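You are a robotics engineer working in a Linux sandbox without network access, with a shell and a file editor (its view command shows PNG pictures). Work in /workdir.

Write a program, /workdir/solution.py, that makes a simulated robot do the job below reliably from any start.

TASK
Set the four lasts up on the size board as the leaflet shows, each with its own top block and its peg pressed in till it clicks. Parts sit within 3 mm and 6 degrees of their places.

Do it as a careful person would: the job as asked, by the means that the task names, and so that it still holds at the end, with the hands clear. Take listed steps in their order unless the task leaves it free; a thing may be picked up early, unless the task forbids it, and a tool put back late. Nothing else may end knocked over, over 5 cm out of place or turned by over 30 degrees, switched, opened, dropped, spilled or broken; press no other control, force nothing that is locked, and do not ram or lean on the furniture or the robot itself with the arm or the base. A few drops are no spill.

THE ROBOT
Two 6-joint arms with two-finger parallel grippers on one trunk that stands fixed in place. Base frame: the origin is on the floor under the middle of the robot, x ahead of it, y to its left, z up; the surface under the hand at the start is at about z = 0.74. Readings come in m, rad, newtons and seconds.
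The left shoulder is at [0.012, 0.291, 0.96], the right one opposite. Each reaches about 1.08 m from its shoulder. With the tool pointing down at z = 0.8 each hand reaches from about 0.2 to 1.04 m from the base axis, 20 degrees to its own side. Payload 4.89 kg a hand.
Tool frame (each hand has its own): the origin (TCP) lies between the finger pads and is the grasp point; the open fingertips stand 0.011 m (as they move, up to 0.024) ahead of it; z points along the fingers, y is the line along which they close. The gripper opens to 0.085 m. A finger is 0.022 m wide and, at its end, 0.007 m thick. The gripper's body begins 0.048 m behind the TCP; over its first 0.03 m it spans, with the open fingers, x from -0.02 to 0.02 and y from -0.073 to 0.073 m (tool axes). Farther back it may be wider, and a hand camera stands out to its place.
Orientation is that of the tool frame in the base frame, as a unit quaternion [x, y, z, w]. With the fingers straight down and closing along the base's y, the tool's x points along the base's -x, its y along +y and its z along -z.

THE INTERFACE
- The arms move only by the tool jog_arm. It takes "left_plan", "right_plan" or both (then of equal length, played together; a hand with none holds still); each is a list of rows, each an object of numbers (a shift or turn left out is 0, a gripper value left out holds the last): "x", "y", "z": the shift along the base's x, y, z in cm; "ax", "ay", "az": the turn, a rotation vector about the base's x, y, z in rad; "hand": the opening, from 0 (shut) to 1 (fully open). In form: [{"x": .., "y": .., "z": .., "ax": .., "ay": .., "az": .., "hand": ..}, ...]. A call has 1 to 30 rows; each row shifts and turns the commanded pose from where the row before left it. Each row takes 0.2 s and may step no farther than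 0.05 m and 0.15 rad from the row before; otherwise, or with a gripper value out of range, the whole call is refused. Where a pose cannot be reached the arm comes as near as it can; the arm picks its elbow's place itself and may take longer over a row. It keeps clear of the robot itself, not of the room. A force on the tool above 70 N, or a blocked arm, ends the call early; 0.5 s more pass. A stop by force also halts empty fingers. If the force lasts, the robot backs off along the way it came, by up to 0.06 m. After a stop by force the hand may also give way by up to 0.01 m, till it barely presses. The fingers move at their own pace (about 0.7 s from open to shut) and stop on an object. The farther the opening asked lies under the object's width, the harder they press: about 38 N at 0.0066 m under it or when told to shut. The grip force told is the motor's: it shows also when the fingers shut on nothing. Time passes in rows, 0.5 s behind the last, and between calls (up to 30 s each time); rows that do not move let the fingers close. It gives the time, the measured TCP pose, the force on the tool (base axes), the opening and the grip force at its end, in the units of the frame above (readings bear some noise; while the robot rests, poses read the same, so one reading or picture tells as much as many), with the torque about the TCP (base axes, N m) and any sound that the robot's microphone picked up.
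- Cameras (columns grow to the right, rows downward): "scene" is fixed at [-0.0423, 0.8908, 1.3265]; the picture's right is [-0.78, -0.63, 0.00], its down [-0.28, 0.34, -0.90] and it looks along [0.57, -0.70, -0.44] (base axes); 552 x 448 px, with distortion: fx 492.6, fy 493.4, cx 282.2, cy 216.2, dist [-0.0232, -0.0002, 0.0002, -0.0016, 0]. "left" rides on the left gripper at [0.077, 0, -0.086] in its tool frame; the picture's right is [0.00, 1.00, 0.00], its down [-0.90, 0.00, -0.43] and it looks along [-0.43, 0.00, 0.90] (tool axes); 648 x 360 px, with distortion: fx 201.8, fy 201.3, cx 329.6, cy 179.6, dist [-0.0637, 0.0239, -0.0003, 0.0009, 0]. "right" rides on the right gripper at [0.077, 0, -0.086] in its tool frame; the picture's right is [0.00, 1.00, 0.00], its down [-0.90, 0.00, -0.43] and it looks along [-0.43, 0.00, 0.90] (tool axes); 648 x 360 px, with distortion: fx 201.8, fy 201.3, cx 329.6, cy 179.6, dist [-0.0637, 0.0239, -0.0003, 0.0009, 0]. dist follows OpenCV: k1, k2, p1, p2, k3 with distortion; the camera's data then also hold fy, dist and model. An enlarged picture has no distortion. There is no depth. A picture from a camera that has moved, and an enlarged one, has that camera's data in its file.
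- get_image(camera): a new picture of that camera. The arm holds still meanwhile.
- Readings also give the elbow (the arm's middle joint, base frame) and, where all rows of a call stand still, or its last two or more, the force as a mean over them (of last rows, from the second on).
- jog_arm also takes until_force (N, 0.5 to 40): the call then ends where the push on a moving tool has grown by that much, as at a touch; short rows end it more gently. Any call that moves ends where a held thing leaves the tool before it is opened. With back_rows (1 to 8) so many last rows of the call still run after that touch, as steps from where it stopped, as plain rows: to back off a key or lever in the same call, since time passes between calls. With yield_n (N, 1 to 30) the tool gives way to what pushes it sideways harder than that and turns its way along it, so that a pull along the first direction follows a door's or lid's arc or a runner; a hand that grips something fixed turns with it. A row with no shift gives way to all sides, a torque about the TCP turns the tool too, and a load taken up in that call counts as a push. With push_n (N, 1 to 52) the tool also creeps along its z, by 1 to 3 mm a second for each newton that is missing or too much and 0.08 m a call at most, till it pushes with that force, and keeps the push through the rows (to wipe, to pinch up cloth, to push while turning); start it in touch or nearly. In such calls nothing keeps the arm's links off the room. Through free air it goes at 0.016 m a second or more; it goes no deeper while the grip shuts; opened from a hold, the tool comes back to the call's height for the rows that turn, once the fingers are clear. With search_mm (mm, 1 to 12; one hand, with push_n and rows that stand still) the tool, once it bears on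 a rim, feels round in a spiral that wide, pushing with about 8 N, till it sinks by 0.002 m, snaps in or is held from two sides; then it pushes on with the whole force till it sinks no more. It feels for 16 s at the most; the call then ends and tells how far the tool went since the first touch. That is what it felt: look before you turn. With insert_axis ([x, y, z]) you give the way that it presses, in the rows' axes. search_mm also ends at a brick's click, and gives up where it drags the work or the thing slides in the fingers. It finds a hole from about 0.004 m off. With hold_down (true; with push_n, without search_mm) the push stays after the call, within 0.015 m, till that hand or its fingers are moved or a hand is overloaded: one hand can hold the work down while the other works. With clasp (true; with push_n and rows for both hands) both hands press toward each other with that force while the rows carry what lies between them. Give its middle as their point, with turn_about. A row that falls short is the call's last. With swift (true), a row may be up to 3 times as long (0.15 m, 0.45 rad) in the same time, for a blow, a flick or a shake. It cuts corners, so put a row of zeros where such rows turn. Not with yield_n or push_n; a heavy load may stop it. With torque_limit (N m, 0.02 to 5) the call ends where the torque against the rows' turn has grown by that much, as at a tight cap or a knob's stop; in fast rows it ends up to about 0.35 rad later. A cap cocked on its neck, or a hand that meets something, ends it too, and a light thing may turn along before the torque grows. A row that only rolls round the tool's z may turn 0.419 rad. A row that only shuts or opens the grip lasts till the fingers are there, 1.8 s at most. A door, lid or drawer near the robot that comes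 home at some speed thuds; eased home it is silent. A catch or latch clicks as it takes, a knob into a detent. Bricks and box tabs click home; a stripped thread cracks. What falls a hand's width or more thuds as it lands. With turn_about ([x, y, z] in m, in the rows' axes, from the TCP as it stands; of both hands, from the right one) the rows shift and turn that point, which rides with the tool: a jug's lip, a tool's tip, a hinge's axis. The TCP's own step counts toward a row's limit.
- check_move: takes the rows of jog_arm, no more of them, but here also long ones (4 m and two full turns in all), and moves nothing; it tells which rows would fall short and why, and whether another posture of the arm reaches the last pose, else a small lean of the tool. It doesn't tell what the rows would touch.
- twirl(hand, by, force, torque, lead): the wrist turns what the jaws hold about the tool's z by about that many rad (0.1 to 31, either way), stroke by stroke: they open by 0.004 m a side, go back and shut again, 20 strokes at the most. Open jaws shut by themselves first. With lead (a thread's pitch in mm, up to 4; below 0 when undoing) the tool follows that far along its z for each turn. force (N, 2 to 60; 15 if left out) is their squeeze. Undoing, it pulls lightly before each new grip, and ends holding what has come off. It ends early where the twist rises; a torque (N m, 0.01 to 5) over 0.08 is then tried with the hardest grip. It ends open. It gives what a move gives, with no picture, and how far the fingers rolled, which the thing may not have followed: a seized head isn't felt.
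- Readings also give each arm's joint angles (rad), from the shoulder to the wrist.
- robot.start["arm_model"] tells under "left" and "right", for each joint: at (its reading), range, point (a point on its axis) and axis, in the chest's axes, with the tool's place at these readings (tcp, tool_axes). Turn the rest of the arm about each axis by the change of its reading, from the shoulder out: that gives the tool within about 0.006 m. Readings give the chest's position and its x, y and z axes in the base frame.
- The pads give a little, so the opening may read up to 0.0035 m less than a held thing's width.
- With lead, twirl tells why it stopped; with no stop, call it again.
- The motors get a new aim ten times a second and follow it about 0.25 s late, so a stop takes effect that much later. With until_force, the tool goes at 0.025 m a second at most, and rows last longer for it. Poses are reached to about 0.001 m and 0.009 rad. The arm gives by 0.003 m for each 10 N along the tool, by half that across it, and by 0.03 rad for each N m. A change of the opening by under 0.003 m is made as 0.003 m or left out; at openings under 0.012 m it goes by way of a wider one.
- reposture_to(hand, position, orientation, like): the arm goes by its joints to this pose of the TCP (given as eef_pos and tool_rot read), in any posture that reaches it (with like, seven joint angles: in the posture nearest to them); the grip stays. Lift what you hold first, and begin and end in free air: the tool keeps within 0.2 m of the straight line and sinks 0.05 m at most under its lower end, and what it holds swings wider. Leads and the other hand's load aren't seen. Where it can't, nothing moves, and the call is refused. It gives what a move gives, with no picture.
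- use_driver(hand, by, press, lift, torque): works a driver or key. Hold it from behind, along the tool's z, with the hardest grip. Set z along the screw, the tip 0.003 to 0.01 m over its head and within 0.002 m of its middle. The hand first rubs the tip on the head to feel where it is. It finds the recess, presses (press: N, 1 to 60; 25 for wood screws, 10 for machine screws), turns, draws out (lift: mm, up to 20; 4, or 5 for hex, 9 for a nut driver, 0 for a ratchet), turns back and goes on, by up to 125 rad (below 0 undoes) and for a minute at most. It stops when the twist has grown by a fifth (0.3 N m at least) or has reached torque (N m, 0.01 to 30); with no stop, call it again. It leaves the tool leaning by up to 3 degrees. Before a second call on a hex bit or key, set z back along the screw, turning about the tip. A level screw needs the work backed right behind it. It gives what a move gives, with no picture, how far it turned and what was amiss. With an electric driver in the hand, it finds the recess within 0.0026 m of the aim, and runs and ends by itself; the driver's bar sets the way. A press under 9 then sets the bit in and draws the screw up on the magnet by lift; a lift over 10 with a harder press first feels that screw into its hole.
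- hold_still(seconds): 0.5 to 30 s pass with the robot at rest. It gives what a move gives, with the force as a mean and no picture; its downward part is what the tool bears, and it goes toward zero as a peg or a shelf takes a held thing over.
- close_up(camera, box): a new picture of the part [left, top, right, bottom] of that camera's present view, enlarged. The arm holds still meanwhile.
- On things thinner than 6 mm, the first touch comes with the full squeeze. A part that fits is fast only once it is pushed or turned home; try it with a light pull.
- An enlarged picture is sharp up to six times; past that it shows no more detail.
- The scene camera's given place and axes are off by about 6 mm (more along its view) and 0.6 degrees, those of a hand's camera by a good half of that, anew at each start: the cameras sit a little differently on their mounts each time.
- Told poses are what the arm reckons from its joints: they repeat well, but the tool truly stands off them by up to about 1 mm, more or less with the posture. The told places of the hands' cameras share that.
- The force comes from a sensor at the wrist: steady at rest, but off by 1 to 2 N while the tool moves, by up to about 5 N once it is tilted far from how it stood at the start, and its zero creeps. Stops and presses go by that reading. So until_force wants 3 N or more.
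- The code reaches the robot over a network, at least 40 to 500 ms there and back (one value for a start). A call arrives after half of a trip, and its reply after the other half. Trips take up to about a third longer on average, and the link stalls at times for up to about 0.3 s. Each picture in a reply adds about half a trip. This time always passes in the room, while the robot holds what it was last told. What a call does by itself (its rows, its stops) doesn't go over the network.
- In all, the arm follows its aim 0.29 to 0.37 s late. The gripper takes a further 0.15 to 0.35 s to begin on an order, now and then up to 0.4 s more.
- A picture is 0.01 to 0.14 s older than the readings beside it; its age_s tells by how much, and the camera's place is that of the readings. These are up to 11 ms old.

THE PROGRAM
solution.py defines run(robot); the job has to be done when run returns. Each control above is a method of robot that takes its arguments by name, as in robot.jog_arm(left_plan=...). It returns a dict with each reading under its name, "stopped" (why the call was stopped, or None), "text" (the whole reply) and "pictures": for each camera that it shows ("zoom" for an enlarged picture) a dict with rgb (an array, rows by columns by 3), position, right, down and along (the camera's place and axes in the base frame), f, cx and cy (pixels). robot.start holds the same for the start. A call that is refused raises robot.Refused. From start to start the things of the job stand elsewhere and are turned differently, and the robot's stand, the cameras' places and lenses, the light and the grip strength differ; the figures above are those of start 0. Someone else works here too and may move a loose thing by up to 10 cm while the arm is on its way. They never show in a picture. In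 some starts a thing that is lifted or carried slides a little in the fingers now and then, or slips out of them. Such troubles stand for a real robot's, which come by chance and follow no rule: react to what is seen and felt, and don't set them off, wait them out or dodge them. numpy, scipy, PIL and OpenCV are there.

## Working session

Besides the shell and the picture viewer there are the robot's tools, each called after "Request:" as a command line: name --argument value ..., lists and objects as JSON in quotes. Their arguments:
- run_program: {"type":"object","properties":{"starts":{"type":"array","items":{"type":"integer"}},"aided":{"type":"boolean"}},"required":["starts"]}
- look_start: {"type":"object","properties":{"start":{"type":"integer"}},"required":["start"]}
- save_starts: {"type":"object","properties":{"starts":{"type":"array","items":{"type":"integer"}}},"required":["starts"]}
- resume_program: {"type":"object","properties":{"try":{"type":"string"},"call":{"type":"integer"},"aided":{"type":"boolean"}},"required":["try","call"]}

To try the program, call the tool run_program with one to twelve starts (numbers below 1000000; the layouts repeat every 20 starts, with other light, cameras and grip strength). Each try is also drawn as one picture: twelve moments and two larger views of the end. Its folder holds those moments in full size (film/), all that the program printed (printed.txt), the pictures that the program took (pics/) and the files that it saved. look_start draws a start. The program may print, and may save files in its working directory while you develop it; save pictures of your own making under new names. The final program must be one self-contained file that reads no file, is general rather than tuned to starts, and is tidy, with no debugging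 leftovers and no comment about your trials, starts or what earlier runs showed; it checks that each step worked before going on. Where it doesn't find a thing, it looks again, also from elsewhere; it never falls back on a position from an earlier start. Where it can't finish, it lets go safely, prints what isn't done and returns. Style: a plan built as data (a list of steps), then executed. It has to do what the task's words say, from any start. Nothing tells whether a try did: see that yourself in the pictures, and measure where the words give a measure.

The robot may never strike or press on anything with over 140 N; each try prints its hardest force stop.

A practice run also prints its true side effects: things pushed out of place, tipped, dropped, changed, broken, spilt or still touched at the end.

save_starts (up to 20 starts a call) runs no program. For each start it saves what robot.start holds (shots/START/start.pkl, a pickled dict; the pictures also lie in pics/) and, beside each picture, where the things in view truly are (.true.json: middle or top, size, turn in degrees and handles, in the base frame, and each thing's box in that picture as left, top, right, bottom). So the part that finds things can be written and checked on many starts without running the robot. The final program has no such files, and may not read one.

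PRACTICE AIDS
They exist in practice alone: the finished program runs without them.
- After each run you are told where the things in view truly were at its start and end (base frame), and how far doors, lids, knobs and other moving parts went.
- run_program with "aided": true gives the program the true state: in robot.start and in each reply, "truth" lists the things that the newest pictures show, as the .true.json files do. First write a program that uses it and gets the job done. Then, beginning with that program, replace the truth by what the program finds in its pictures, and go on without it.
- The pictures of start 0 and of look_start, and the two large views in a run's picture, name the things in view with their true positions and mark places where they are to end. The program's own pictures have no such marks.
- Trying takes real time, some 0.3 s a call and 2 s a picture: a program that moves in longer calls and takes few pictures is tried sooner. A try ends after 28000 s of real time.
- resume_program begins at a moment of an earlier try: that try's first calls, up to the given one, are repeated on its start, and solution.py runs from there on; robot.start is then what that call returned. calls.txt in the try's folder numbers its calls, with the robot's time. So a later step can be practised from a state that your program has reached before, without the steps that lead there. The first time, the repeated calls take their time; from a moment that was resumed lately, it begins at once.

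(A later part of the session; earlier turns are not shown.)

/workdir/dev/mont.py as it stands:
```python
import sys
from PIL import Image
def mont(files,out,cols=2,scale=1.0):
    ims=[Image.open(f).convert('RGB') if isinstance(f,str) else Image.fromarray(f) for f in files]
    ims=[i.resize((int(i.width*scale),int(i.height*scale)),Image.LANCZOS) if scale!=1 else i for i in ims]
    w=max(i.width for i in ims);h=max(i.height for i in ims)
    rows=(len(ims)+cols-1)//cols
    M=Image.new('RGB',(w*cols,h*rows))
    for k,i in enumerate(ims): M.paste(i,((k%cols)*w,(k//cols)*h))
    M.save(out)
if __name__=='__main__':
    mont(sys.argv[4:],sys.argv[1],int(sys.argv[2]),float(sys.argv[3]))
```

Request:
run_program --starts '[0]' --aided true

```text
start 0: the program ran to its end; ended at 182 s after 111 calls; force stops 0; side effects: none; picture: runs/005_start0/film.png
truly, at the start (base frame, m): red-toed last middle [0.497, -0.225, 0.77], turned -43.0 degrees; red-striped top block middle [0.782, 0.526, 0.758], turned 90.0 degrees; yellow-toed last middle [0.701, 0.302, 0.773], turned -17.0 degrees; yellow-striped top block middle [0.744, -0.307, 0.759], turned 172.0 degrees; blue-toed last middle [0.86, -0.414, 0.775], turned 65.0 degrees; blue-striped top block middle [0.669, 0.58, 0.761], turned -154.0 degrees; white-toed last middle [0.481, 0.445, 0.778], turned -14.0 degrees; white-striped top block middle [0.703, -0.2, 0.762], turned 105.0 degrees; locking peg middle [0.753, 0.442, 0.746], turned -85.0 degrees; locking peg middle [0.543, -0.376, 0.746], turned 119.0 degrees; locking peg middle [0.639, -0.393, 0.778], turned -90.0 degrees; locking peg middle [0.695, 0.473, 0.78], turned -90.0 degrees; last leaflet middle [0.925, 0.026, 0.873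], turned -92.0 degrees
truly, at the end (base frame, m): red-toed last middle [0.497, -0.225, 0.77], turned -43.0 degrees; red-striped top block middle [0.782, 0.526, 0.758], turned 90.0 degrees; yellow-toed last middle [0.701, 0.302, 0.773], turned -17.0 degrees; yellow-striped top block middle [0.744, -0.307, 0.759], turned 172.0 degrees; blue-toed last middle [0.86, -0.414, 0.775], turned 65.0 degrees; blue-striped top block middle [0.669, 0.58, 0.761], turned -154.0 degrees; white-toed last middle [0.481, 0.445, 0.778], turned -14.0 degrees; white-striped top block middle [0.703, -0.2, 0.762], turned 105.0 degrees; locking peg middle [0.753, 0.442, 0.746], turned -85.0 degrees; locking peg middle [0.543, -0.376, 0.746], turned 119.0 degrees; locking peg middle [0.639, -0.393, 0.778], turned -90.0 degrees; locking peg middle [0.695, 0.473, 0.78], turned -90.0 degrees
.0031] t 85.8 []
go right [0.4496 0.055  0.9069] err mm [-0.4  0.1 -0.1] rot [ 0.0022  0.0036 -0.0018] t 89.2 []
go right [0.56   0.028  0.9952] err mm [-0.5 -0.6  0.7] rot [ 0.      0.     -0.0008] t 93.8 []
go right [ 0.3873 -0.0711  0.9955] err mm [ 0.4  0.4 -1. ] rot [-0.0013 -0.0033  0.0014] t 97.1 []
go right [ 0.4801 -0.0047  0.9963] err mm [-0.1 -0.5  0.9] rot [ 0.0019  0.0005 -0.0017] t 100.8 []
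go right [0.591  0.023  0.9551] err mm [-0.3  0.4  0.1] rot [ 0.0005 -0.0002  0.0031] t 105.7 []
go right [0.591  0.087  0.9551] err mm [-0.5  0.3  0.6] rot [ 0.0013  0.0006 -0.0033] t 110.4 []
go right [0.56   0.082  0.9952] err mm [ 0.2 -0.5  0.2] rot [-0.0028  0.     -0.0006] t 114.0 []
go right [0.3873 0.1811 0.9955] err mm [-0.3 -0.2 -0.3] rot [0.0013 0.0011 0.0063] t 117.3 []
go right [0.4864 0.1224 0.9963] err mm [-0.  -0.1  0.7] rot [ 0.0005 -0.0019 -0.0053] t 120.7 []
go right [ 0.5 -0.2  1. ] err mm [ 0.   0.5 -1. ] rot [ 0.0056 -0.001   0.001 ] t 124.5 []
go right [ 0.45 -0.4   1.  ] err mm [-0.3 -0.1 -0.5] rot [0.004 0.004 0.002] t 127.8 []
go left [0.5084 0.438  0.886 ] err mm [-0.1  0.5 -0.8] rot [-0.0037  0.0025  0.0055] t 130.1 []
go left [0.3792 0.3894 0.8462] err mm [-0.1 -0.1  1. ] rot [ 0.0025  0.0002 -0.0028] t 133.7 []
go left [0.4316 0.2671 0.7944] err mm [ 0.4 -0.6 -0.1] rot [-0.0006 -0.0027  0.0012] t 137.3 []
go left [0.5365 0.645  0.8936] err mm [ 0.1  0.4 -0.1] rot [-0.0015  0.0003 -0.0025] t 141.5 []
go left [0.6631 0.5445 0.8936] err mm [ 0.6 -0.5 -0.3] rot [ 0.0018 -0.0024  0.003 ] t 144.9 []
go left [0.6923 0.3911 0.8723] err mm [-0.2  0.1  0.5] rot [-0.002  -0.0001 -0.0012] t 148.4 []
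go left [0.5988 0.2615 0.8723] err mm [ 0.1 -0.5 -0.3] rot [ 0.0005  0.001  -0.0043] t 151.9 []
go left [0.4315 0.2326 0.8723] err mm [ 0.5  0.9 -0.5] rot [ 0.0026 -0.0029  0.0051] t 155.3 []
go left [0.5136 0.5847 0.8953] err mm [-0.1 -0.5 -0.3] rot [-0.0021 -0.0049 -0.0036] t 159.4 []
go left [0.5 0.4 1. ] err mm [-0.3 -0.4  0.4] rot [-0.008  0.     0.004] t 164.3 []
go left [0.845  0.665  0.8337] err mm [-38.1 -29.4  17.4] rot [ 0.0227 -0.0667 -0.0515] t 167.9 []
go left [0.8557 0.5222 0.8337] err mm [-46.3 103.   15.4] rot [-0.0069 -0.0681  0.6438] t 169.8 []
go left [0.7577 0.4058 0.8337] err mm [-0.4  0.5  0.3] rot [ 0.0007 -0.     -0.0018] t 174.4 []
go left [0.6058 0.395  0.8337] err mm [ 0.2  0.2 -0.7] rot [ 0.0029  0.0013 -0.0033] t 177.8 []
go left [0.6916 0.5357 0.8529] err mm [0.1 1.  0.4] rot [-0.0038 -0.0024  0.0017] t 181.6 []
```

```bash
cd /workdir; head -19 runs/005_start0/printed.txt | cut -c1-900; grep -E 'err mm \[ *-?[0-9]{2}|STOP' runs/005_start0/printed.txt
```

```text
(0, 0, 0) [0. 0. 0.] [0. 0. 0.] [ 4.291e-01  5.000e-04 -9.033e-01] [8.e-04 1.e+00 1.e-03]
(0, 3, 0) [-0.3 -0.8 -0.4] [-0.3 -0.6  0.1] [ 4.292e-01  2.000e-04 -9.032e-01] [7.e-04 1.e+00 5.e-04]
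(0, 0, 0) [-0.3 -1.1 -0.2] [-0.3 -0.7  0.1] [ 4.291e-01  4.000e-04 -9.033e-01] [7.e-04 1.e+00 7.e-04]
(0, 3, 0) [-0.5 -0.4 -0.4] [ 0.  -0.2 -0.2] [ 4.290e-01  4.000e-04 -9.033e-01] [9.e-04 1.e+00 8.e-04]
(0, 0, -3) [ 0.1 -0.8  0.4] [ 0.3 -0.4 -0. ] [ 4.292e-01  4.000e-04 -9.032e-01] [7.e-04 1.e+00 8.e-04]
(0.03, 0, 0) [-0.4 -0.7  0. ] [ 0.  -0.4  0.1] [ 4.292e-01  4.000e-04 -9.032e-01] [7.e-04 1.e+00 8.e-04]
(0.03, 0, 0) [ 0.1  0.1 -0.1] [ 0.3  0.3 -0. ] [ 4.290e-01  7.000e-04 -9.033e-01] [4.e-04 1.e+00 9.e-04]
(0.03, 0, 0) [-0.2  0.1 -0.1] [ 0.   0.3 -0. ] [ 4.290e-01  7.000e-04 -9.033e-01] [4.e-04 1.e+00 9.e-04]
(0, 0, 0.05) [-0.2  0.1 -0.6] [ 0.   0.3 -0.5] [ 4.290e-01  7.000e-04 -9.033e-01] [4.e-04 1.e+00 9.e-04]
(0, 0, 0.05) [-0.1  0.  -0.1] [-0.1  0.   0.2] [ 4.289e-01  3.000e-04 -9.034e-01] [9.e-04 1.e+00 8.e-04]
(-2, -2, 2) [-0.4  0.2 -0.3] [-0.   0.1 -0.2] [ 4.292e-01  3.000e-04 -9.032e-01] [9.e-04 1.e+00 7.e-04]
[0.457  0.1326 1.0687] [ 4.290e-01  3.000e-04 -9.033e-01] (359, 648, 3)
[0.457  0.1326 1.0688] [ 4.290e-01  3.000e-04 -9.033e-01] (359, 648, 3)
[0.4569 0.1326 1.0688] [ 4.290e-01  3.000e-04 -9.033e-01] (359, 648, 3)
(359, 648, 3) 3.48 times; it has an f, cx and cy of its own
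(359, 648, 3) 0.96 times; it has an f, cx and cy of its own 193.4
(359, 648, 3) 15.05 times; it has an f, cx and cy of its own 3036.9
{'stopped': None, 'text': 'left hand would fall short: row 1, 2, 3 (row 1: joint 3 at its end (1 is at the shoulder); short by 0.389 m and 0.0 rad; no clear posture reaches the last pose from here)', 'left hand would fall short': 'row 1, 2, 3 (row 1: joint 3 at its end (1 is at the shoulder); short by 0.389 m and 0.0 rad; no clear posture reaches the last pose from here)', 'truth': [{'name': 'red-toed last', 'centre': [0.497, -0.225, 0.77], 'size': [0.15, 0.059, 0.06], 'yaw': -43.0, 'tilt': 0, 'foot_top_z': [0.74, 0.8]}, {'name': 'red-striped top block', 'centre': [0.782, 0.526, 0.758], 'size': [0.048, 0.042, 0.035], 'yaw': 90.0, 'tilt': 0, 'foot_top_z': [0.74, 0.775]}, {'name': 'yellow-toed last', 'centre': [0.701, 0.302, 0.773], 'size': [0.163, 0.064, 0.065], 'yaw': -17.0, 'tilt': 0, 'foot_top_z': [0.74, 0.805]}, {'name': 'yellow-striped top block', 'centre': [0.744, -0.307, 0.759], 's
{'stopped': None, 'text': 'every row is in reach', 'every row is in reach': '', 'truth': [{'name': 'red-toed last', 'centre': [0.497, -0.225, 0.77], 'size': [0.15, 0.059, 0.06], 'yaw': -43.0, 'tilt': 0, 'foot_top_z': [0.74, 0.8]}, {'name': 'red-striped top block', 'centre': [0.782, 0.526, 0.758], 'size': [0.048, 0.042, 0.035], 'yaw': 90.0, 'tilt': 0, 'foot_top_z': [0.74, 0.775]}, {'name': 'yellow-toed last', 'centre': [0.701, 0.302, 0.773], 'size': [0.163, 0.064, 0.065], 'yaw': -17.0, 'tilt': 0, 'foot_top_z': [0.74, 0.805]}, {'name': 'yellow-striped top block', 'centre': [0.744, -0.307, 0.759], 'size': [0.052, 0.045, 0.038], 'yaw': 172.0, 'tilt': 0, 'foot_top_z': [0.74, 0.778]}, {'name': 'blue-toed last', 'centre': [0.86, -0.414, 0.775], 'size': [0.176, 0.069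, 0.07], 'yaw': 65.0, 'tilt': 0, 'foot_top_z': [0.74, 0.81]}, {'name': 'blue-striped top block', 'centre': [0.669, 0.58, 0.761], 's
go left [ 0.7329 -0.0708  0.9955] err mm [-10.6   6.5  -0.9] rot [-0.0232 -0.0036 -0.0044] t 65.1 []
go left [0.845  0.665  0.8337] err mm [-38.1 -29.4  17.4] rot [ 0.0227 -0.0667 -0.0515] t 167.9 []
go left [0.8557 0.5222 0.8337] err mm [-46.3 103.   15.4] rot [-0.0069 -0.0681  0.6438] t 169.8 []
```

```bash
cd /workdir; cat > dev/cal1.py <<'E'
import pickle,numpy as np,cv2,sys
from scipy.spatial.transform import Rotation as Rot
from scipy.optimize import least_squares
V=[l for f in ['003','005'] for l in pickle.load(open(f'runs/{f}_start0/log.pkl','rb')) if l['tag']!='full']
c0=pickle.load(open('dev/cal0.pkl','rb'))
def cam(v,x):
    p=v['pic']; R=np.stack([p['right'],p['down'],p['along']],1); R=Rot.from_matrix(R).as_matrix()
    return p['position']+R@x[:3], R@Rot.from_rotvec(x[3:6]).as_matrix(),p
def proj(v,x,X):
    c,R,p=cam(v,x); q=(X-c)@R
    return np.array([p['cx'],p['cy']])+p['f']*(1+(x[6] if len(x)>6 else 0))*q[...,:2]/q[...,2:],q[...,2]
def refine(rgb,c,r0,dark):
    im=cv2.GaussianBlur(rgb.astype(np.float32),(0,0),0.7)
    c=np.array(c,float)
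    if not (r0*1.3<c[0]<647-r0*1.3 and r0*1.3<c[1]<358-r0*1.3): return None
    for it in range(4):
        pts=[]
        for a in np.linspace(0,2*np.pi,48,endpoint=False):
            r=np.arange(0.5,r0*(2.0 if it<2 else 1.4),0.125); P=(c+np.outer(r,[np.cos(a),np.sin(a)])).astype(np.float32)
            v=cv2.remap(im,P[None,:,0],P[None,:,1],cv2.INTER_CUBIC)[0]
            from scipy.ndimage import gaussian_filter1d as gf
            d=gf(v,4,axis=0,order=1)
            g=d[:,1] if dark else np.linalg.norm(d,axis=1)
            k=np.argmax(g>0.55*g.max()); k=k+np.argmax(g[k:k+16]); pts.append(P[k])
        pts=np.array(pts); e=cv2.fitEllipse(pts); c=np.array(e[0])
        if not np.all(np.abs(c)<1000): return None
    a=np.radians(e[2]); q=(pts-c)@np.array([[np.cos(a),-np.sin(a)],[np.sin(a),np.cos(a)]])/(np.array(e[1])/2)
    if np.std(np.linalg.norm(q,axis=1))>0.04 or abs(max(e[1])/2/r0-1)>0.2: return None
    return c,e[1]
dia={'th':.008,'ph':.0072,'bh':.0078,'d0':.0193,'d1':.0193,'d2':.0193,'d3':.0193}
X={'left':np.r_[c0['x'],0],'right':np.r_[0,0,0,0,0,0,0.]}
pts={n:c0['pts'][n] for n in dia}; names=list(dia)
for rnd in range(3):
    obs=[]
    for i,v in enumerate(V):
        for n in names:
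            if {'last':n in('th','ph'),'block':n=='bh','board':n[0]=='d','peg':False}[v['tag']]:
                u,d=proj(v,X[v['h']],pts[n]); r=refine(v['pic']['rgb'],u,dia[n]/2*v['pic']['f']/d,n[0]!='d')
                if r: obs.append((i,n,r[0],max(r[1])))
    FS=float(sys.argv[1]) if len(sys.argv)>1 else 0
    def res(z):
        r=[]
        for i,n,c,_ in obs:
            k=names.index(n); x=z[:7] if V[i]['h']=='left' else z[7:14]; u,d=proj(V[i],x,z[14+3*k:17+3*k]); r.append((u-c)*0.25/V[i]['pic']['f']*1000)
        return np.r_[np.concatenate(r),z[6]*(1e5 if not FS else 1),z[13]*(1e5 if not FS else 1)]
    s=least_squares(res,np.r_[X['left'],X['right'],np.concatenate([pts[n] for n in names])],x_scale=1e-3,loss='soft_l1',f_scale=0.4)
    X={'left':s.x[:7],'right':s.x[7:14]}; pts={n:s.x[14+3*k:17+3*k] for k,n in enumerate(names)}
if __name__=='__main__':
    sd=np.sqrt(np.diag(np.linalg.inv(s.jac.T@s.jac)))*np.sqrt(np.mean(s.fun**2))
    for h,o in (('left',0),('right',7)): print(h,'mount mm',np.round(X[h][:3]*1000,2),np.round(sd[o:o+3]*1000,2),'deg',np.round(np.degrees(X[h][3:6]),3),'f',X[h][6],sum(V[o[0]]['h']==h for o in obs))
    print('rms mm',np.sqrt(np.mean(s.fun**2)))
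    for k,n in enumerate(names):
        d=[o[3]*proj(V[o[0]],X[V[o[0]]['h']],pts[n])[1]/V[o[0]]['pic']['f']*1000 for o in obs if o[1]==n]
        print(n,np.round(pts[n],4),'dia',np.round(np.median(d),2), np.round([np.hypot(*s.fun[2*j:2*j+2]) for j,o in enumerate(obs) if o[1]==n],1))
    if not FS: pickle.dump(dict(X=X,pts=pts),open('dev/cal1.pkl','wb'))
E
python3 dev/cal1.py;python3 dev/cal1.py 1 | cut -c1-150
```

```text
left mount mm [ 4.54 -3.48  4.53] [0.11 0.15 0.22] deg [-0.043  0.294 -0.201] f -1.7983987264618382e-09 121
right mount mm [-0.83 -0.84 -5.68] [0.36 0.34 0.27] deg [-0.063  0.21   0.128] f -5.173390751404581e-09 45
rms mm 0.2638034903256363
th [0.4206 0.4603 0.8164] dia 7.61 [0.3 0.1 0.1 0.3 0.5 0.1 0.1 0.4 0.1 0.1 0.3 0.3 0.2 0.3 0.3 0.4 0.6 0.3
 0.4 0.5 0.1]
ph [0.4586 0.4527 0.7719] dia 6.79 [0.3 0.  0.1 0.3 0.2 0.1 0.3 0.1 0.2 0.2 0.4 0.2 0.3 0.5 0.3 0.2 0.4 0.3
 0.5 0.1]
bh [0.6836 0.586  0.7818] dia 7.43 [0.2 0.4 0.2 0.2 0.3 0.2 0.2 0.1 0.4 0.3 0.3 0.3 0.2 0.4 0.6]
d0 [0.5305 0.1857 0.7543] dia 18.6 [0.2 0.4 0.2 0.2 0.3 0.5 0.1 0.3 0.3 0.4 0.5 0.4 0.2 0.1 0.3 0.4 0.4 0.4
 0.1 0.2 0.8 0.3 0.4 0.1 0.4 0.5]
d1 [0.5305 0.1007 0.7545] dia 18.36 [0.1 0.4 0.2 0.2 0.2 0.1 0.3 0.7 0.1 0.4 0.4 0.5 0.4 0.2 0.2 0.1 0.3 0.4
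 0.1 0.3 0.8 0.1 0.7 0.3 0.6 0.2 0.5 0.6]
d2 [0.5306 0.0126 0.7541] dia 18.31 [0.1 0.4 0.1 0.2 0.2 0.2 0.3 0.8 0.1 0.3 0.4 0.4 0.5 0.4 0.2 0.  0.1 0.3
 0.4 0.1 0.2 0.2 0.9 0.2 0.7 0.4 0.7 0.4 0.5 0.8]
d3 [ 0.5306 -0.0775  0.7543] dia 18.72 [0.  0.4 0.1 0.3 0.3 0.8 0.1 0.2 0.4 0.5 0.5 0.1 0.  0.  0.4 0.4 0.3 0.1
 0.2 0.9 0.3 0.7 0.4 0.6 0.5 0.8]
left mount mm [ 4.54 -3.52  4.76] [0.11 0.18 0.51] deg [-0.051  0.295 -0.2  ] f -0.0008873846651850982 121
right mount mm [-0.8  -1.16 -4.  ] [0.34 0.36 0.78] deg [-0.124  0.207  0.127] f -0.006199364780395638 45
rms mm 0.2612450921094926
th [0.4206 0.4603 0.8164] dia 7.6 [0.3 0.1 0.1 0.3 0.5 0.1 0.1 0.4 0.1 0.1 0.3 0.3 0.2 0.3 0.3 0.3 0.6 0.3
 0.3 0.6 0.1]
ph [0.4586 0.4527 0.7719] dia 6.78 [0.3 0.  0.1 0.3 0.2 0.1 0.3 0.1 0.2 0.3 0.3 0.2 0.3 0.5 0.3 0.2 0.4 0.3
 0.5 0.1]
bh [0.6836 0.586  0.7818] dia 7.42 [0.2 0.4 0.2 0.2 0.2 0.2 0.2 0.1 0.4 0.3 0.3 0.3 0.2 0.4 0.6]
d0 [0.5305 0.1857 0.7543] dia 18.5 [0.2 0.4 0.2 0.2 0.3 0.6 0.1 0.3 0.3 0.4 0.5 0.4 0.2 0.1 0.3 0.4 0.1 0.4
 0.2 0.3 0.8 0.3 0.5 0.1 0.4 0.6]
d1 [0.5305 0.1007 0.7546] dia 18.3 [0.1 0.4 0.1 0.2 0.2 0.1 0.3 0.7 0.1 0.4 0.4 0.5 0.4 0.2 0.2 0.1 0.3 0.4
 0.  0.3 0.9 0.2 0.7 0.3 0.6 0.2 0.4 0.6]
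d2 [0.5306 0.0126 0.7542] dia 18.28 [0.1 0.4 0.1 0.2 0.2 0.1 0.3 0.8 0.1 0.3 0.4 0.4 0.5 0.4 0.2 0.  0.1 0.3
 0.4 0.  0.3 0.2 0.9 0.1 0.7 0.4 0.6 0.4 0.5 0.7]
d3 [ 0.5306 -0.0775  0.7543] dia 18.66 [0.  0.4 0.  0.3 0.3 0.7 0.1 0.2 0.4 0.5 0.5 0.1 0.  0.1 0.4 0.4 0.  0.1
 0.2 0.8 0.2 0.6 0.5 0.7 0.4 0.8]
```

```bash
cd /workdir; cat > dev/data0.py <<'E'
import pickle,numpy as np,cv2
from scipy.spatial.transform import Rotation as Rot
V=[l for f in ['003','005'] for l in pickle.load(open(f'runs/{f}_start0/log.pkl','rb')) if l['tag']!='full']
C=pickle.load(open('dev/cal1.pkl','rb'))
for v in V:
    p=v['pic']; x=C['X'][v['h']]; R=Rot.from_matrix(np.stack([p['right'],p['down'],p['along']],1)).as_matrix()
    v['c']=p['position']+R@x[:3]; v['Rc']=R@Rot.from_rotvec(x[3:6]).as_matrix(); v['rgb']=p['rgb']; v['f']=p['f']; v['pp']=np.array([p['cx'],p['cy']])
def proj(v,X):
    q=(X-v['c'])@v['Rc']; return v['pp']+v['f']*q[...,:2]/q[...,2:]
def Rz(a): return Rot.from_rotvec([0,0,a]).as_matrix()
def ortho(v,o,ex,ey,xs,ys):
    X=np.array(o)+xs[None,:,None]*np.array(ex)+ys[:,None,None]*np.array(ey)
    u=proj(v,X).astype(np.float32)
    return cv2.remap(v['rgb'],u[...,0],u[...,1],cv2.INTER_CUBIC)
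E
cat > dev/carve.py <<'E'
import sys; sys.path.insert(0,'dev')
from data0 import *
from mont import mont
def mask(v,col):
    im=cv2.GaussianBlur(v['rgb'].astype(np.float32),(0,0),0.8)+3; r,g,b=im[...,0],im[...,1],im[...,2]
    m=(g>1.12*r)|((np.minimum(r,b)>110)&(b>0.9*r))
    from scipy.ndimage import binary_fill_holes
    return binary_fill_holes(m)
def carve(tag,o,yaw,xs,ys,zs):
    G=np.stack(np.meshgrid(xs,ys,zs,indexing='ij'),-1).reshape(-1,3).astype(np.float32); W=G@Rz(yaw).T+o
    keep=np.ones(len(W),bool); ms=[]
    for v in V:
        if v['tag']!=tag: continue
        m=mask(v,None)|(v['rgb'].max(2)<22); ms.append((v['rgb']*(0.4+0.6*m[...,None])).astype(np.uint8))
        idx=np.nonzero(keep)[0]; u=np.round(proj(v,W[idx])).astype(int)
        ins=(u[:,0]>=0)&(u[:,0]<648)&(u[:,1]>=0)&(u[:,1]<359)
        bad=np.zeros(len(idx),bool); bad[ins]=~m[u[ins,1],u[ins,0]]
        print(int(bad.sum()),end=' ')
        keep[idx[bad]]=False
    return keep.reshape(len(xs),len(ys),len(zs)),ms
if __name__=='__main__':
    xs=np.arange(-100,100,.8)/1e3;ys=np.arange(-42,42,.8)/1e3;zs=np.arange(0,82,.8)/1e3
    K,ms=carve('last',np.array([.481,.445,.7404]),np.radians(-14),xs,ys,zs)
    mont(ms[11:],'pics/a.png',3,0.8)
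    _,ms=carve('block',np.array([.669,.58,.7404]),np.radians(-154),xs[::8],ys,zs)
    mont(ms[11:],'pics/b.png',3,0.8)
E
python3 dev/carve.py; python3 dev/mont.py pics/c.png 1 1 pics/a.png pics/b.png
```

```text
1043613 110625 124679 222985 37234 117690 42242 5959 13757 726 137 104175 12257 1031 185 80 7684 60692 6525 3294 10410 1230 627 6153 93934 52230 9523 32450 30471 5486 3619 2651 3075 689 2397 2499 405 8043 3351 907 
```

View /workdir/pics/a.png

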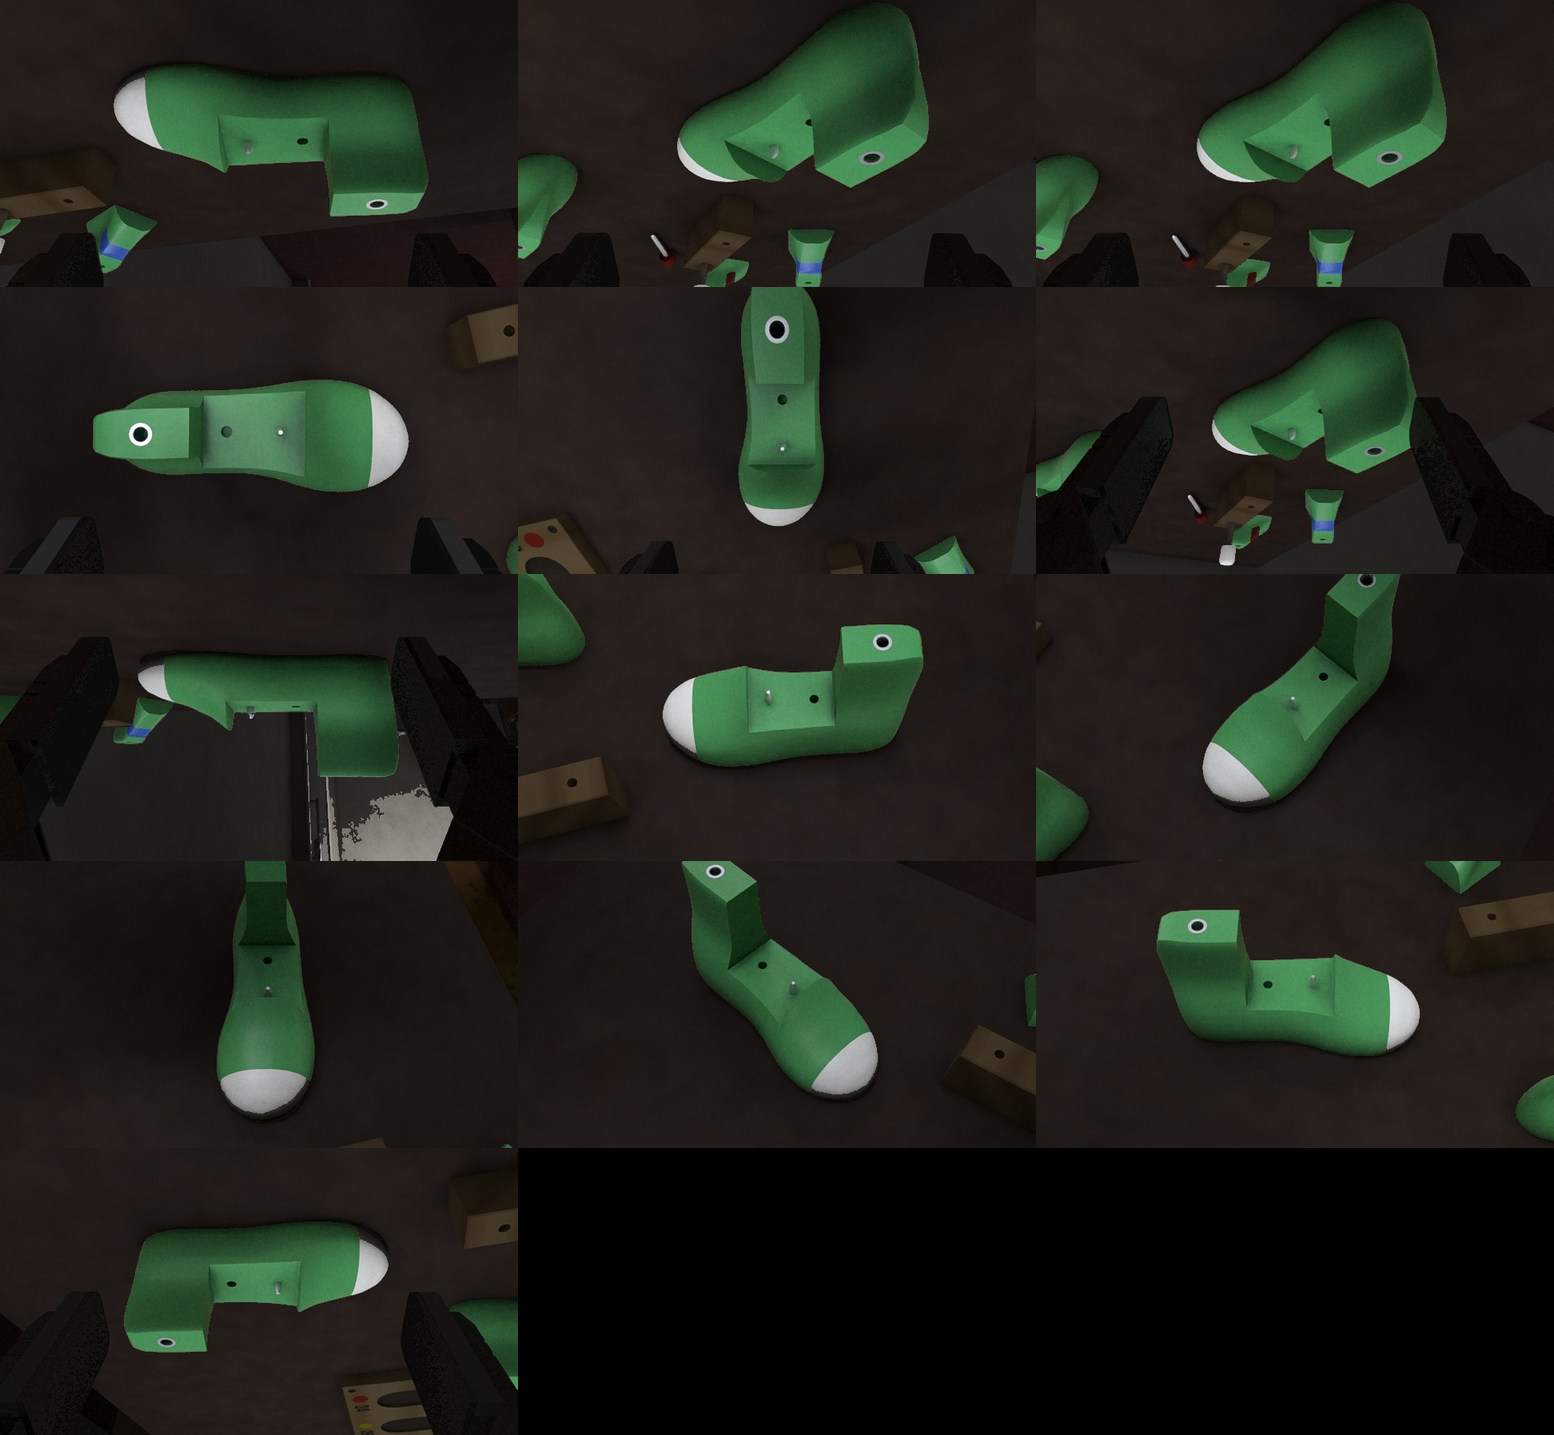

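```bash
cd /workdir; cat > dev/orth.py <<'E'
import sys; sys.path.insert(0,'dev')
from data0 import *
from mont import mont
def grid(v,o,ex,ey,x0,x1,y0,y1,k=5,g=10,gain=1.5):
    xs=np.arange(x0,x1,1/k); ys=np.arange(y1,y0,-1/k)
    im=np.clip(ortho(v,o,ex,ey,xs/1e3,ys/1e3)*gain,0,255).astype(np.uint8); ov=im.copy()
    for x in range(int(np.ceil(x0/g))*g,int(x1),g):
        cv2.line(ov,(int((x-x0)*k),0),(int((x-x0)*k),9999),(255,255,0),1); cv2.putText(im,str(x),(int((x-x0)*k)+2,10),0,0.35,(255,255,255))
    for y in range(int(np.ceil(y0/g))*g,int(y1),g):
        cv2.line(ov,(0,int((y1-y)*k)),(9999,int((y1-y)*k)),(255,255,0),1); cv2.putText(im,str(y),(0,int((y1-y)*k)-2),0,0.35,(255,255,255))
    return cv2.addWeighted(im,0.75,ov,0.25,0)
if __name__=='__main__':
    L=[v for v in V if v['tag']=='last']; R=Rz(np.radians(-14)); o=np.array([.481,.445,.7404])
    a=grid(L[10],o+[0,0,.0315],R[:,0],R[:,1],-100,100,-42,42)
    b=grid(L[10],o+[0,0,.076],R[:,0],R[:,1],-100,100,-42,42)
    c=grid(L[17],o,R[:,0],R[:,2],-100,100,-2,82,gain=2.5)
    d=np.hstack([grid(L[20],o-R[:,0]*.0355,R[:,1],R[:,2],-50,50,-2,82,gain=2.5),grid(L[3],o+R[:,0]*.0275,R[:,1],R[:,2],-50,50,-2,82,gain=2.5)])
    mont([a,b,c,d],'pics/a.png',2)
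    B=[v for v in V if v['tag']=='board']
    Image=grid(B[0],[.5305,.055,.7543],[1,0,0],[0,1,0],-25,235,-200,180,k=3.5,gain=1)
    mont([Image],'pics/b.png',1)
E
python3 dev/orth.py
```

```text
(no output)
```

View /workdir/pics/a.png

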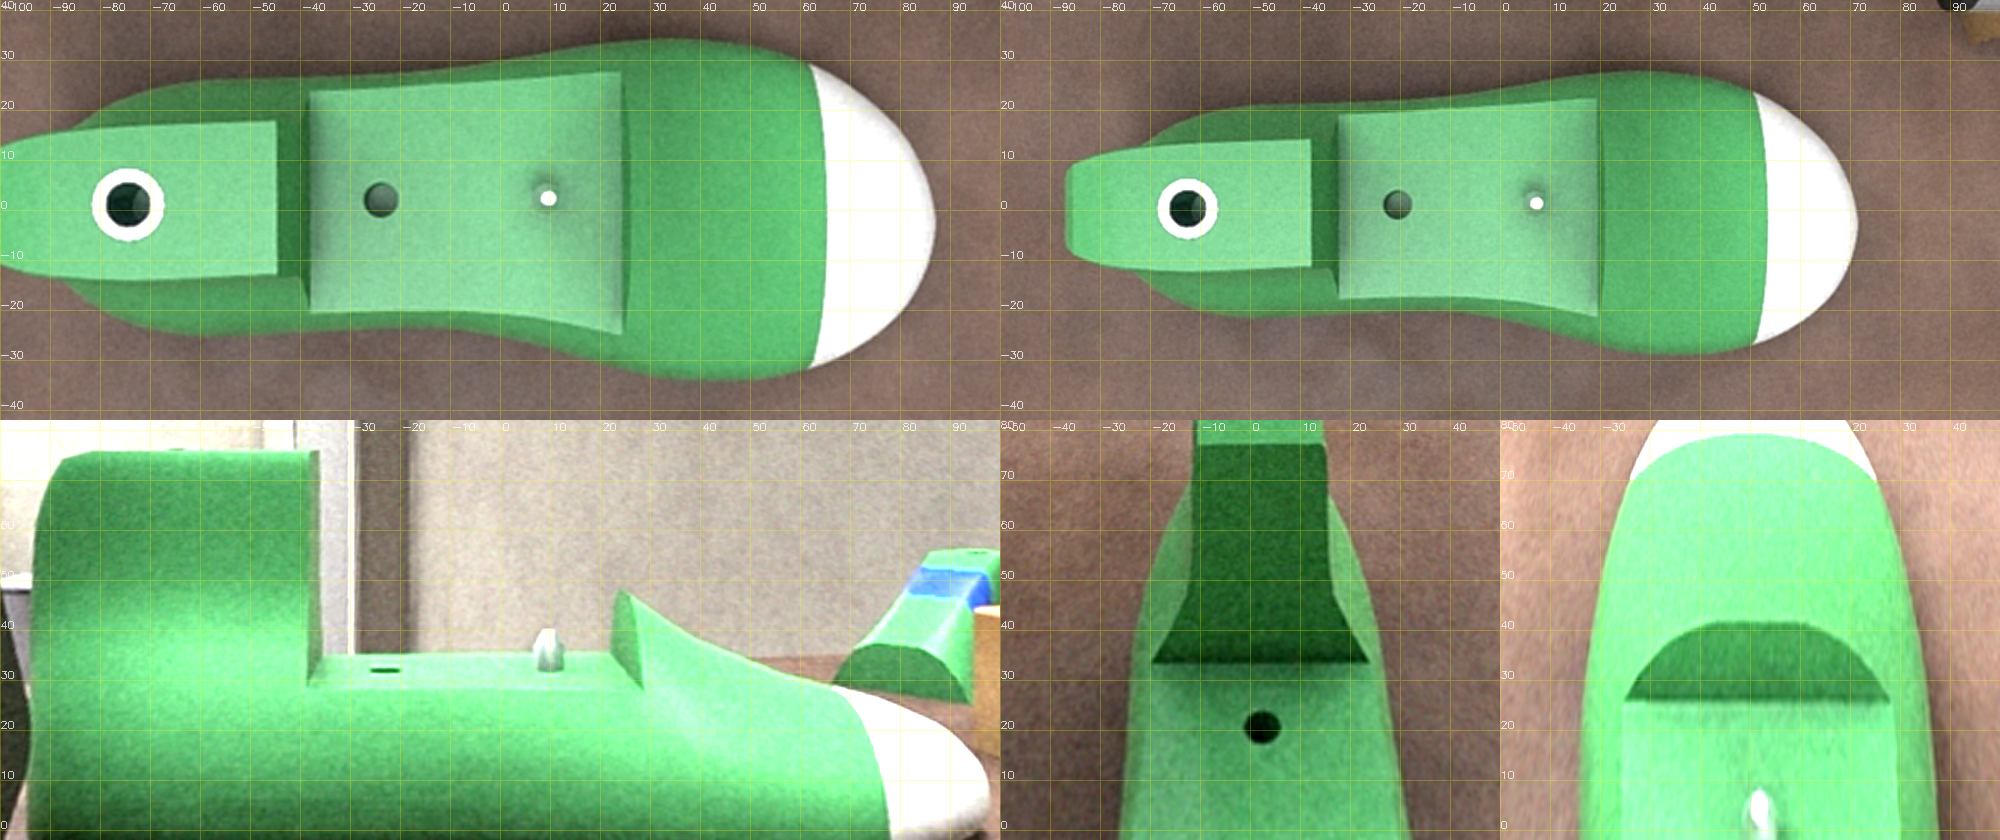

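View /workdir/pics/b.png

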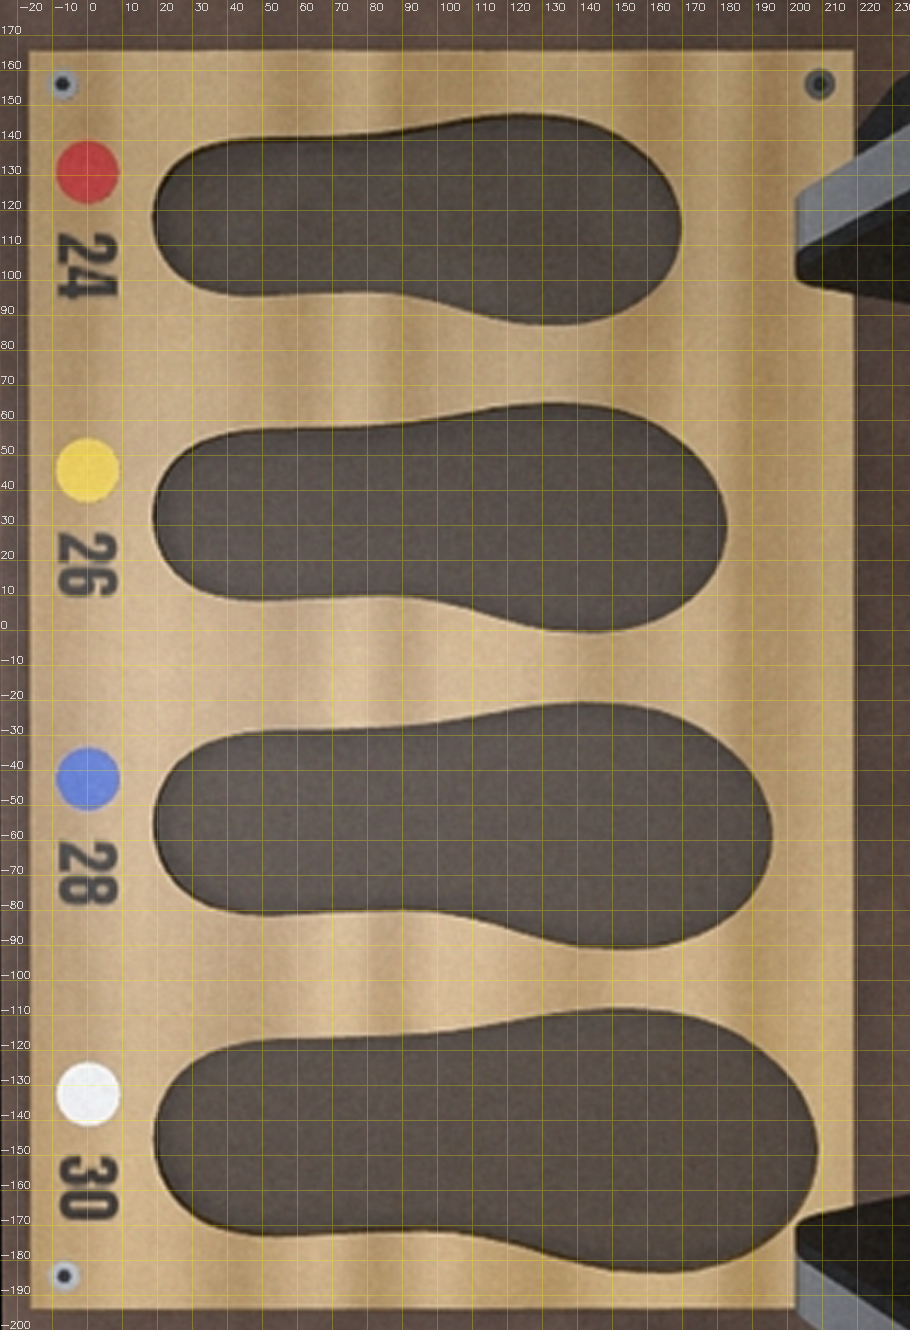

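```bash
cd /workdir; cat > dev/t1.py <<'E'
import pickle,numpy as np
np.set_printoptions(suppress=True,linewidth=200)
for s in range(0,20,2):
    d=pickle.load(open(f'shots/{s}/start.pkl','rb'))
    for h in ['left','right']:
        m=d['arm_model'][h]; R=np.array(m['tool_axes']).T; p=np.array(m['tcp'])+[0,0,0.96]; q=d['pictures'][h]
        print(s,h,np.round(R.T@(q['position']-p),4),np.round(R.T@q['along'],4),np.round(R.T@q['right'],4),q['f'],q['fy'],q['cx'],q['cy'],q['rgb'].shape,m['point'][0],np.round((np.array(d[h+'_eef_pos'])-p)*1000,1))
E
python3 dev/t1.py; python3 dev/mont.py pics/a.png 4 0.75 shots/{0..19}/pics/000_left.png
```

```text
0 left [ 0.0768 -0.0001 -0.0866] [-0.4293  0.0003  0.9032] [-0.0013  1.     -0.001 ] 201.8 201.3 329.6 179.6 (360, 648, 3) [0.06, 0.42, 0.0] [0.1 0.3 0. ]
0 right [ 0.0766  0.0007 -0.0854] [-0.4292  0.      0.9032] [-0.0013  1.     -0.0008] 201.8 201.3 329.6 179.6 (360, 648, 3) [0.06, -0.42, 0.0] [ 0.3  0.4 -0.1]
2 left [ 0.0771  0.     -0.0867] [-0.431  -0.0002  0.9024] [0.0004 1.     0.0003] 201.8 201.3 329.6 179.6 (360, 648, 3) [0.06, 0.42, 0.0] [-0.1  0.1  0.1]
2 right [ 0.0764 -0.0004 -0.0854] [-0.431  -0.0001  0.9024] [0.0002 1.     0.0003] 201.8 201.3 329.6 179.6 (360, 648, 3) [0.06, -0.42, 0.0] [-0.1  0.   0. ]
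4 left [ 0.0775  0.0001 -0.0864] [-0.4313  0.0002  0.9023] [ 0.0004  1.     -0.0001] 201.8 201.3 329.6 179.6 (360, 648, 3) [0.06, 0.42, 0.0] [ 0.2  0.1 -0.3]
4 right [ 0.0773  0.     -0.0852] [-0.4311  0.0005  0.9023] [ 0.0005  1.     -0.0002] 201.8 201.3 329.6 179.6 (360, 648, 3) [0.06, -0.42, 0.0] [ 0.1  0.1 -0.1]
6 left [ 0.077   0.0001 -0.0867] [-0.4307 -0.001   0.9025] [0.0001 1.     0.0012] 201.8 201.3 329.6 179.6 (360, 648, 3) [0.06, 0.42, 0.0] [0.  0.1 0.1]
6 right [ 0.0761 -0.0003 -0.0848] [-0.4307 -0.0012  0.9025] [0.     1.     0.0014] 201.8 201.3 329.6 179.6 (360, 648, 3) [0.06, -0.42, 0.0] [ 0.3  0.3 -0.1]
8 left [ 0.0766 -0.     -0.0866] [-0.4301 -0.0001  0.9028] [0.0021 1.     0.0012] 201.8 201.3 329.6 179.6 (360, 648, 3) [0.06, 0.42, 0.0] [ 0.   0.2 -0.1]
8 right [ 0.0771  0.0006 -0.085 ] [-0.4302 -0.0002  0.9028] [0.0022 1.     0.0013] 201.8 201.3 329.6 179.6 (360, 648, 3) [0.06, -0.42, 0.0] [0.2 0.3 0.1]
10 left [ 0.0771 -0.0001 -0.0866] [-0.4309  0.0005  0.9024] [-0.0004  1.     -0.0008] 201.8 201.3 329.6 179.6 (360, 648, 3) [0.06, 0.42, 0.0] [ 0.1  0.  -0.1]
10 right [ 0.0762 -0.0002 -0.0855] [-0.4307  0.0003  0.9025] [-0.0007  1.     -0.0006] 201.8 201.3 329.6 179.6 (360, 648, 3) [0.06, -0.42, 0.0] [ 0.  -0.2  0. ]
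12 left [ 0.0772 -0.     -0.0868] [-0.4313  0.0016  0.9022] [ 0.0004  1.     -0.0016] 201.8 201.3 329.6 179.6 (360, 648, 3) [0.06, 0.42, 0.0] [ 0.  -0.1  0.1]
12 right [ 0.0761 -0.0002 -0.0852] [-0.4311  0.0012  0.9023] [ 0.0001  1.     -0.0013] 201.8 201.3 329.6 179.6 (360, 648, 3) [0.06, -0.42, 0.0] [-0.1 -0.1  0. ]
14 left [ 0.0765  0.0002 -0.0869] [-0.4299  0.0006  0.9029] [ 0.0003  1.     -0.0006] 201.8 201.3 329.6 179.6 (360, 648, 3) [0.06, 0.42, 0.0] [0.  0.2 0.1]
14 right [ 0.0771  0.0006 -0.085 ] [-0.43    0.0012  0.9028] [ 0.0004  1.     -0.0011] 201.8 201.3 329.6 179.6 (360, 648, 3) [0.06, -0.42, 0.0] [0.2 0.1 0. ]
16 left [ 0.0768 -0.0001 -0.0867] [-0.4312  0.0007  0.9022] [ 0.0016  1.     -0.    ] 201.8 201.3 329.6 179.6 (360, 648, 3) [0.06, 0.42, 0.0] [0.1 0.  0. ]
16 right [ 0.0771 -0.     -0.0854] [-0.4311  0.0009  0.9023] [ 0.0012  1.     -0.0004] 201.8 201.3 329.6 179.6 (360, 648, 3) [0.06, -0.42, 0.0] [-0.1 -0.1  0.1]
18 left [ 0.0754 -0.0002 -0.0846] [-0.429   0.0001  0.9033] [-0.0001  1.     -0.0002] 201.8 201.3 329.6 179.6 (360, 648, 3) [0.06, 0.42, 0.0] [ 0.1 -0.2  0.2]
18 right [ 0.077   0.0006 -0.0852] [-0.4292  0.0005  0.9032] [ 0.0001  1.     -0.0005] 201.8 201.3 329.6 179.6 (360, 648, 3) [0.06, -0.42, 0.0] [-0.1  0.   0. ]
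```

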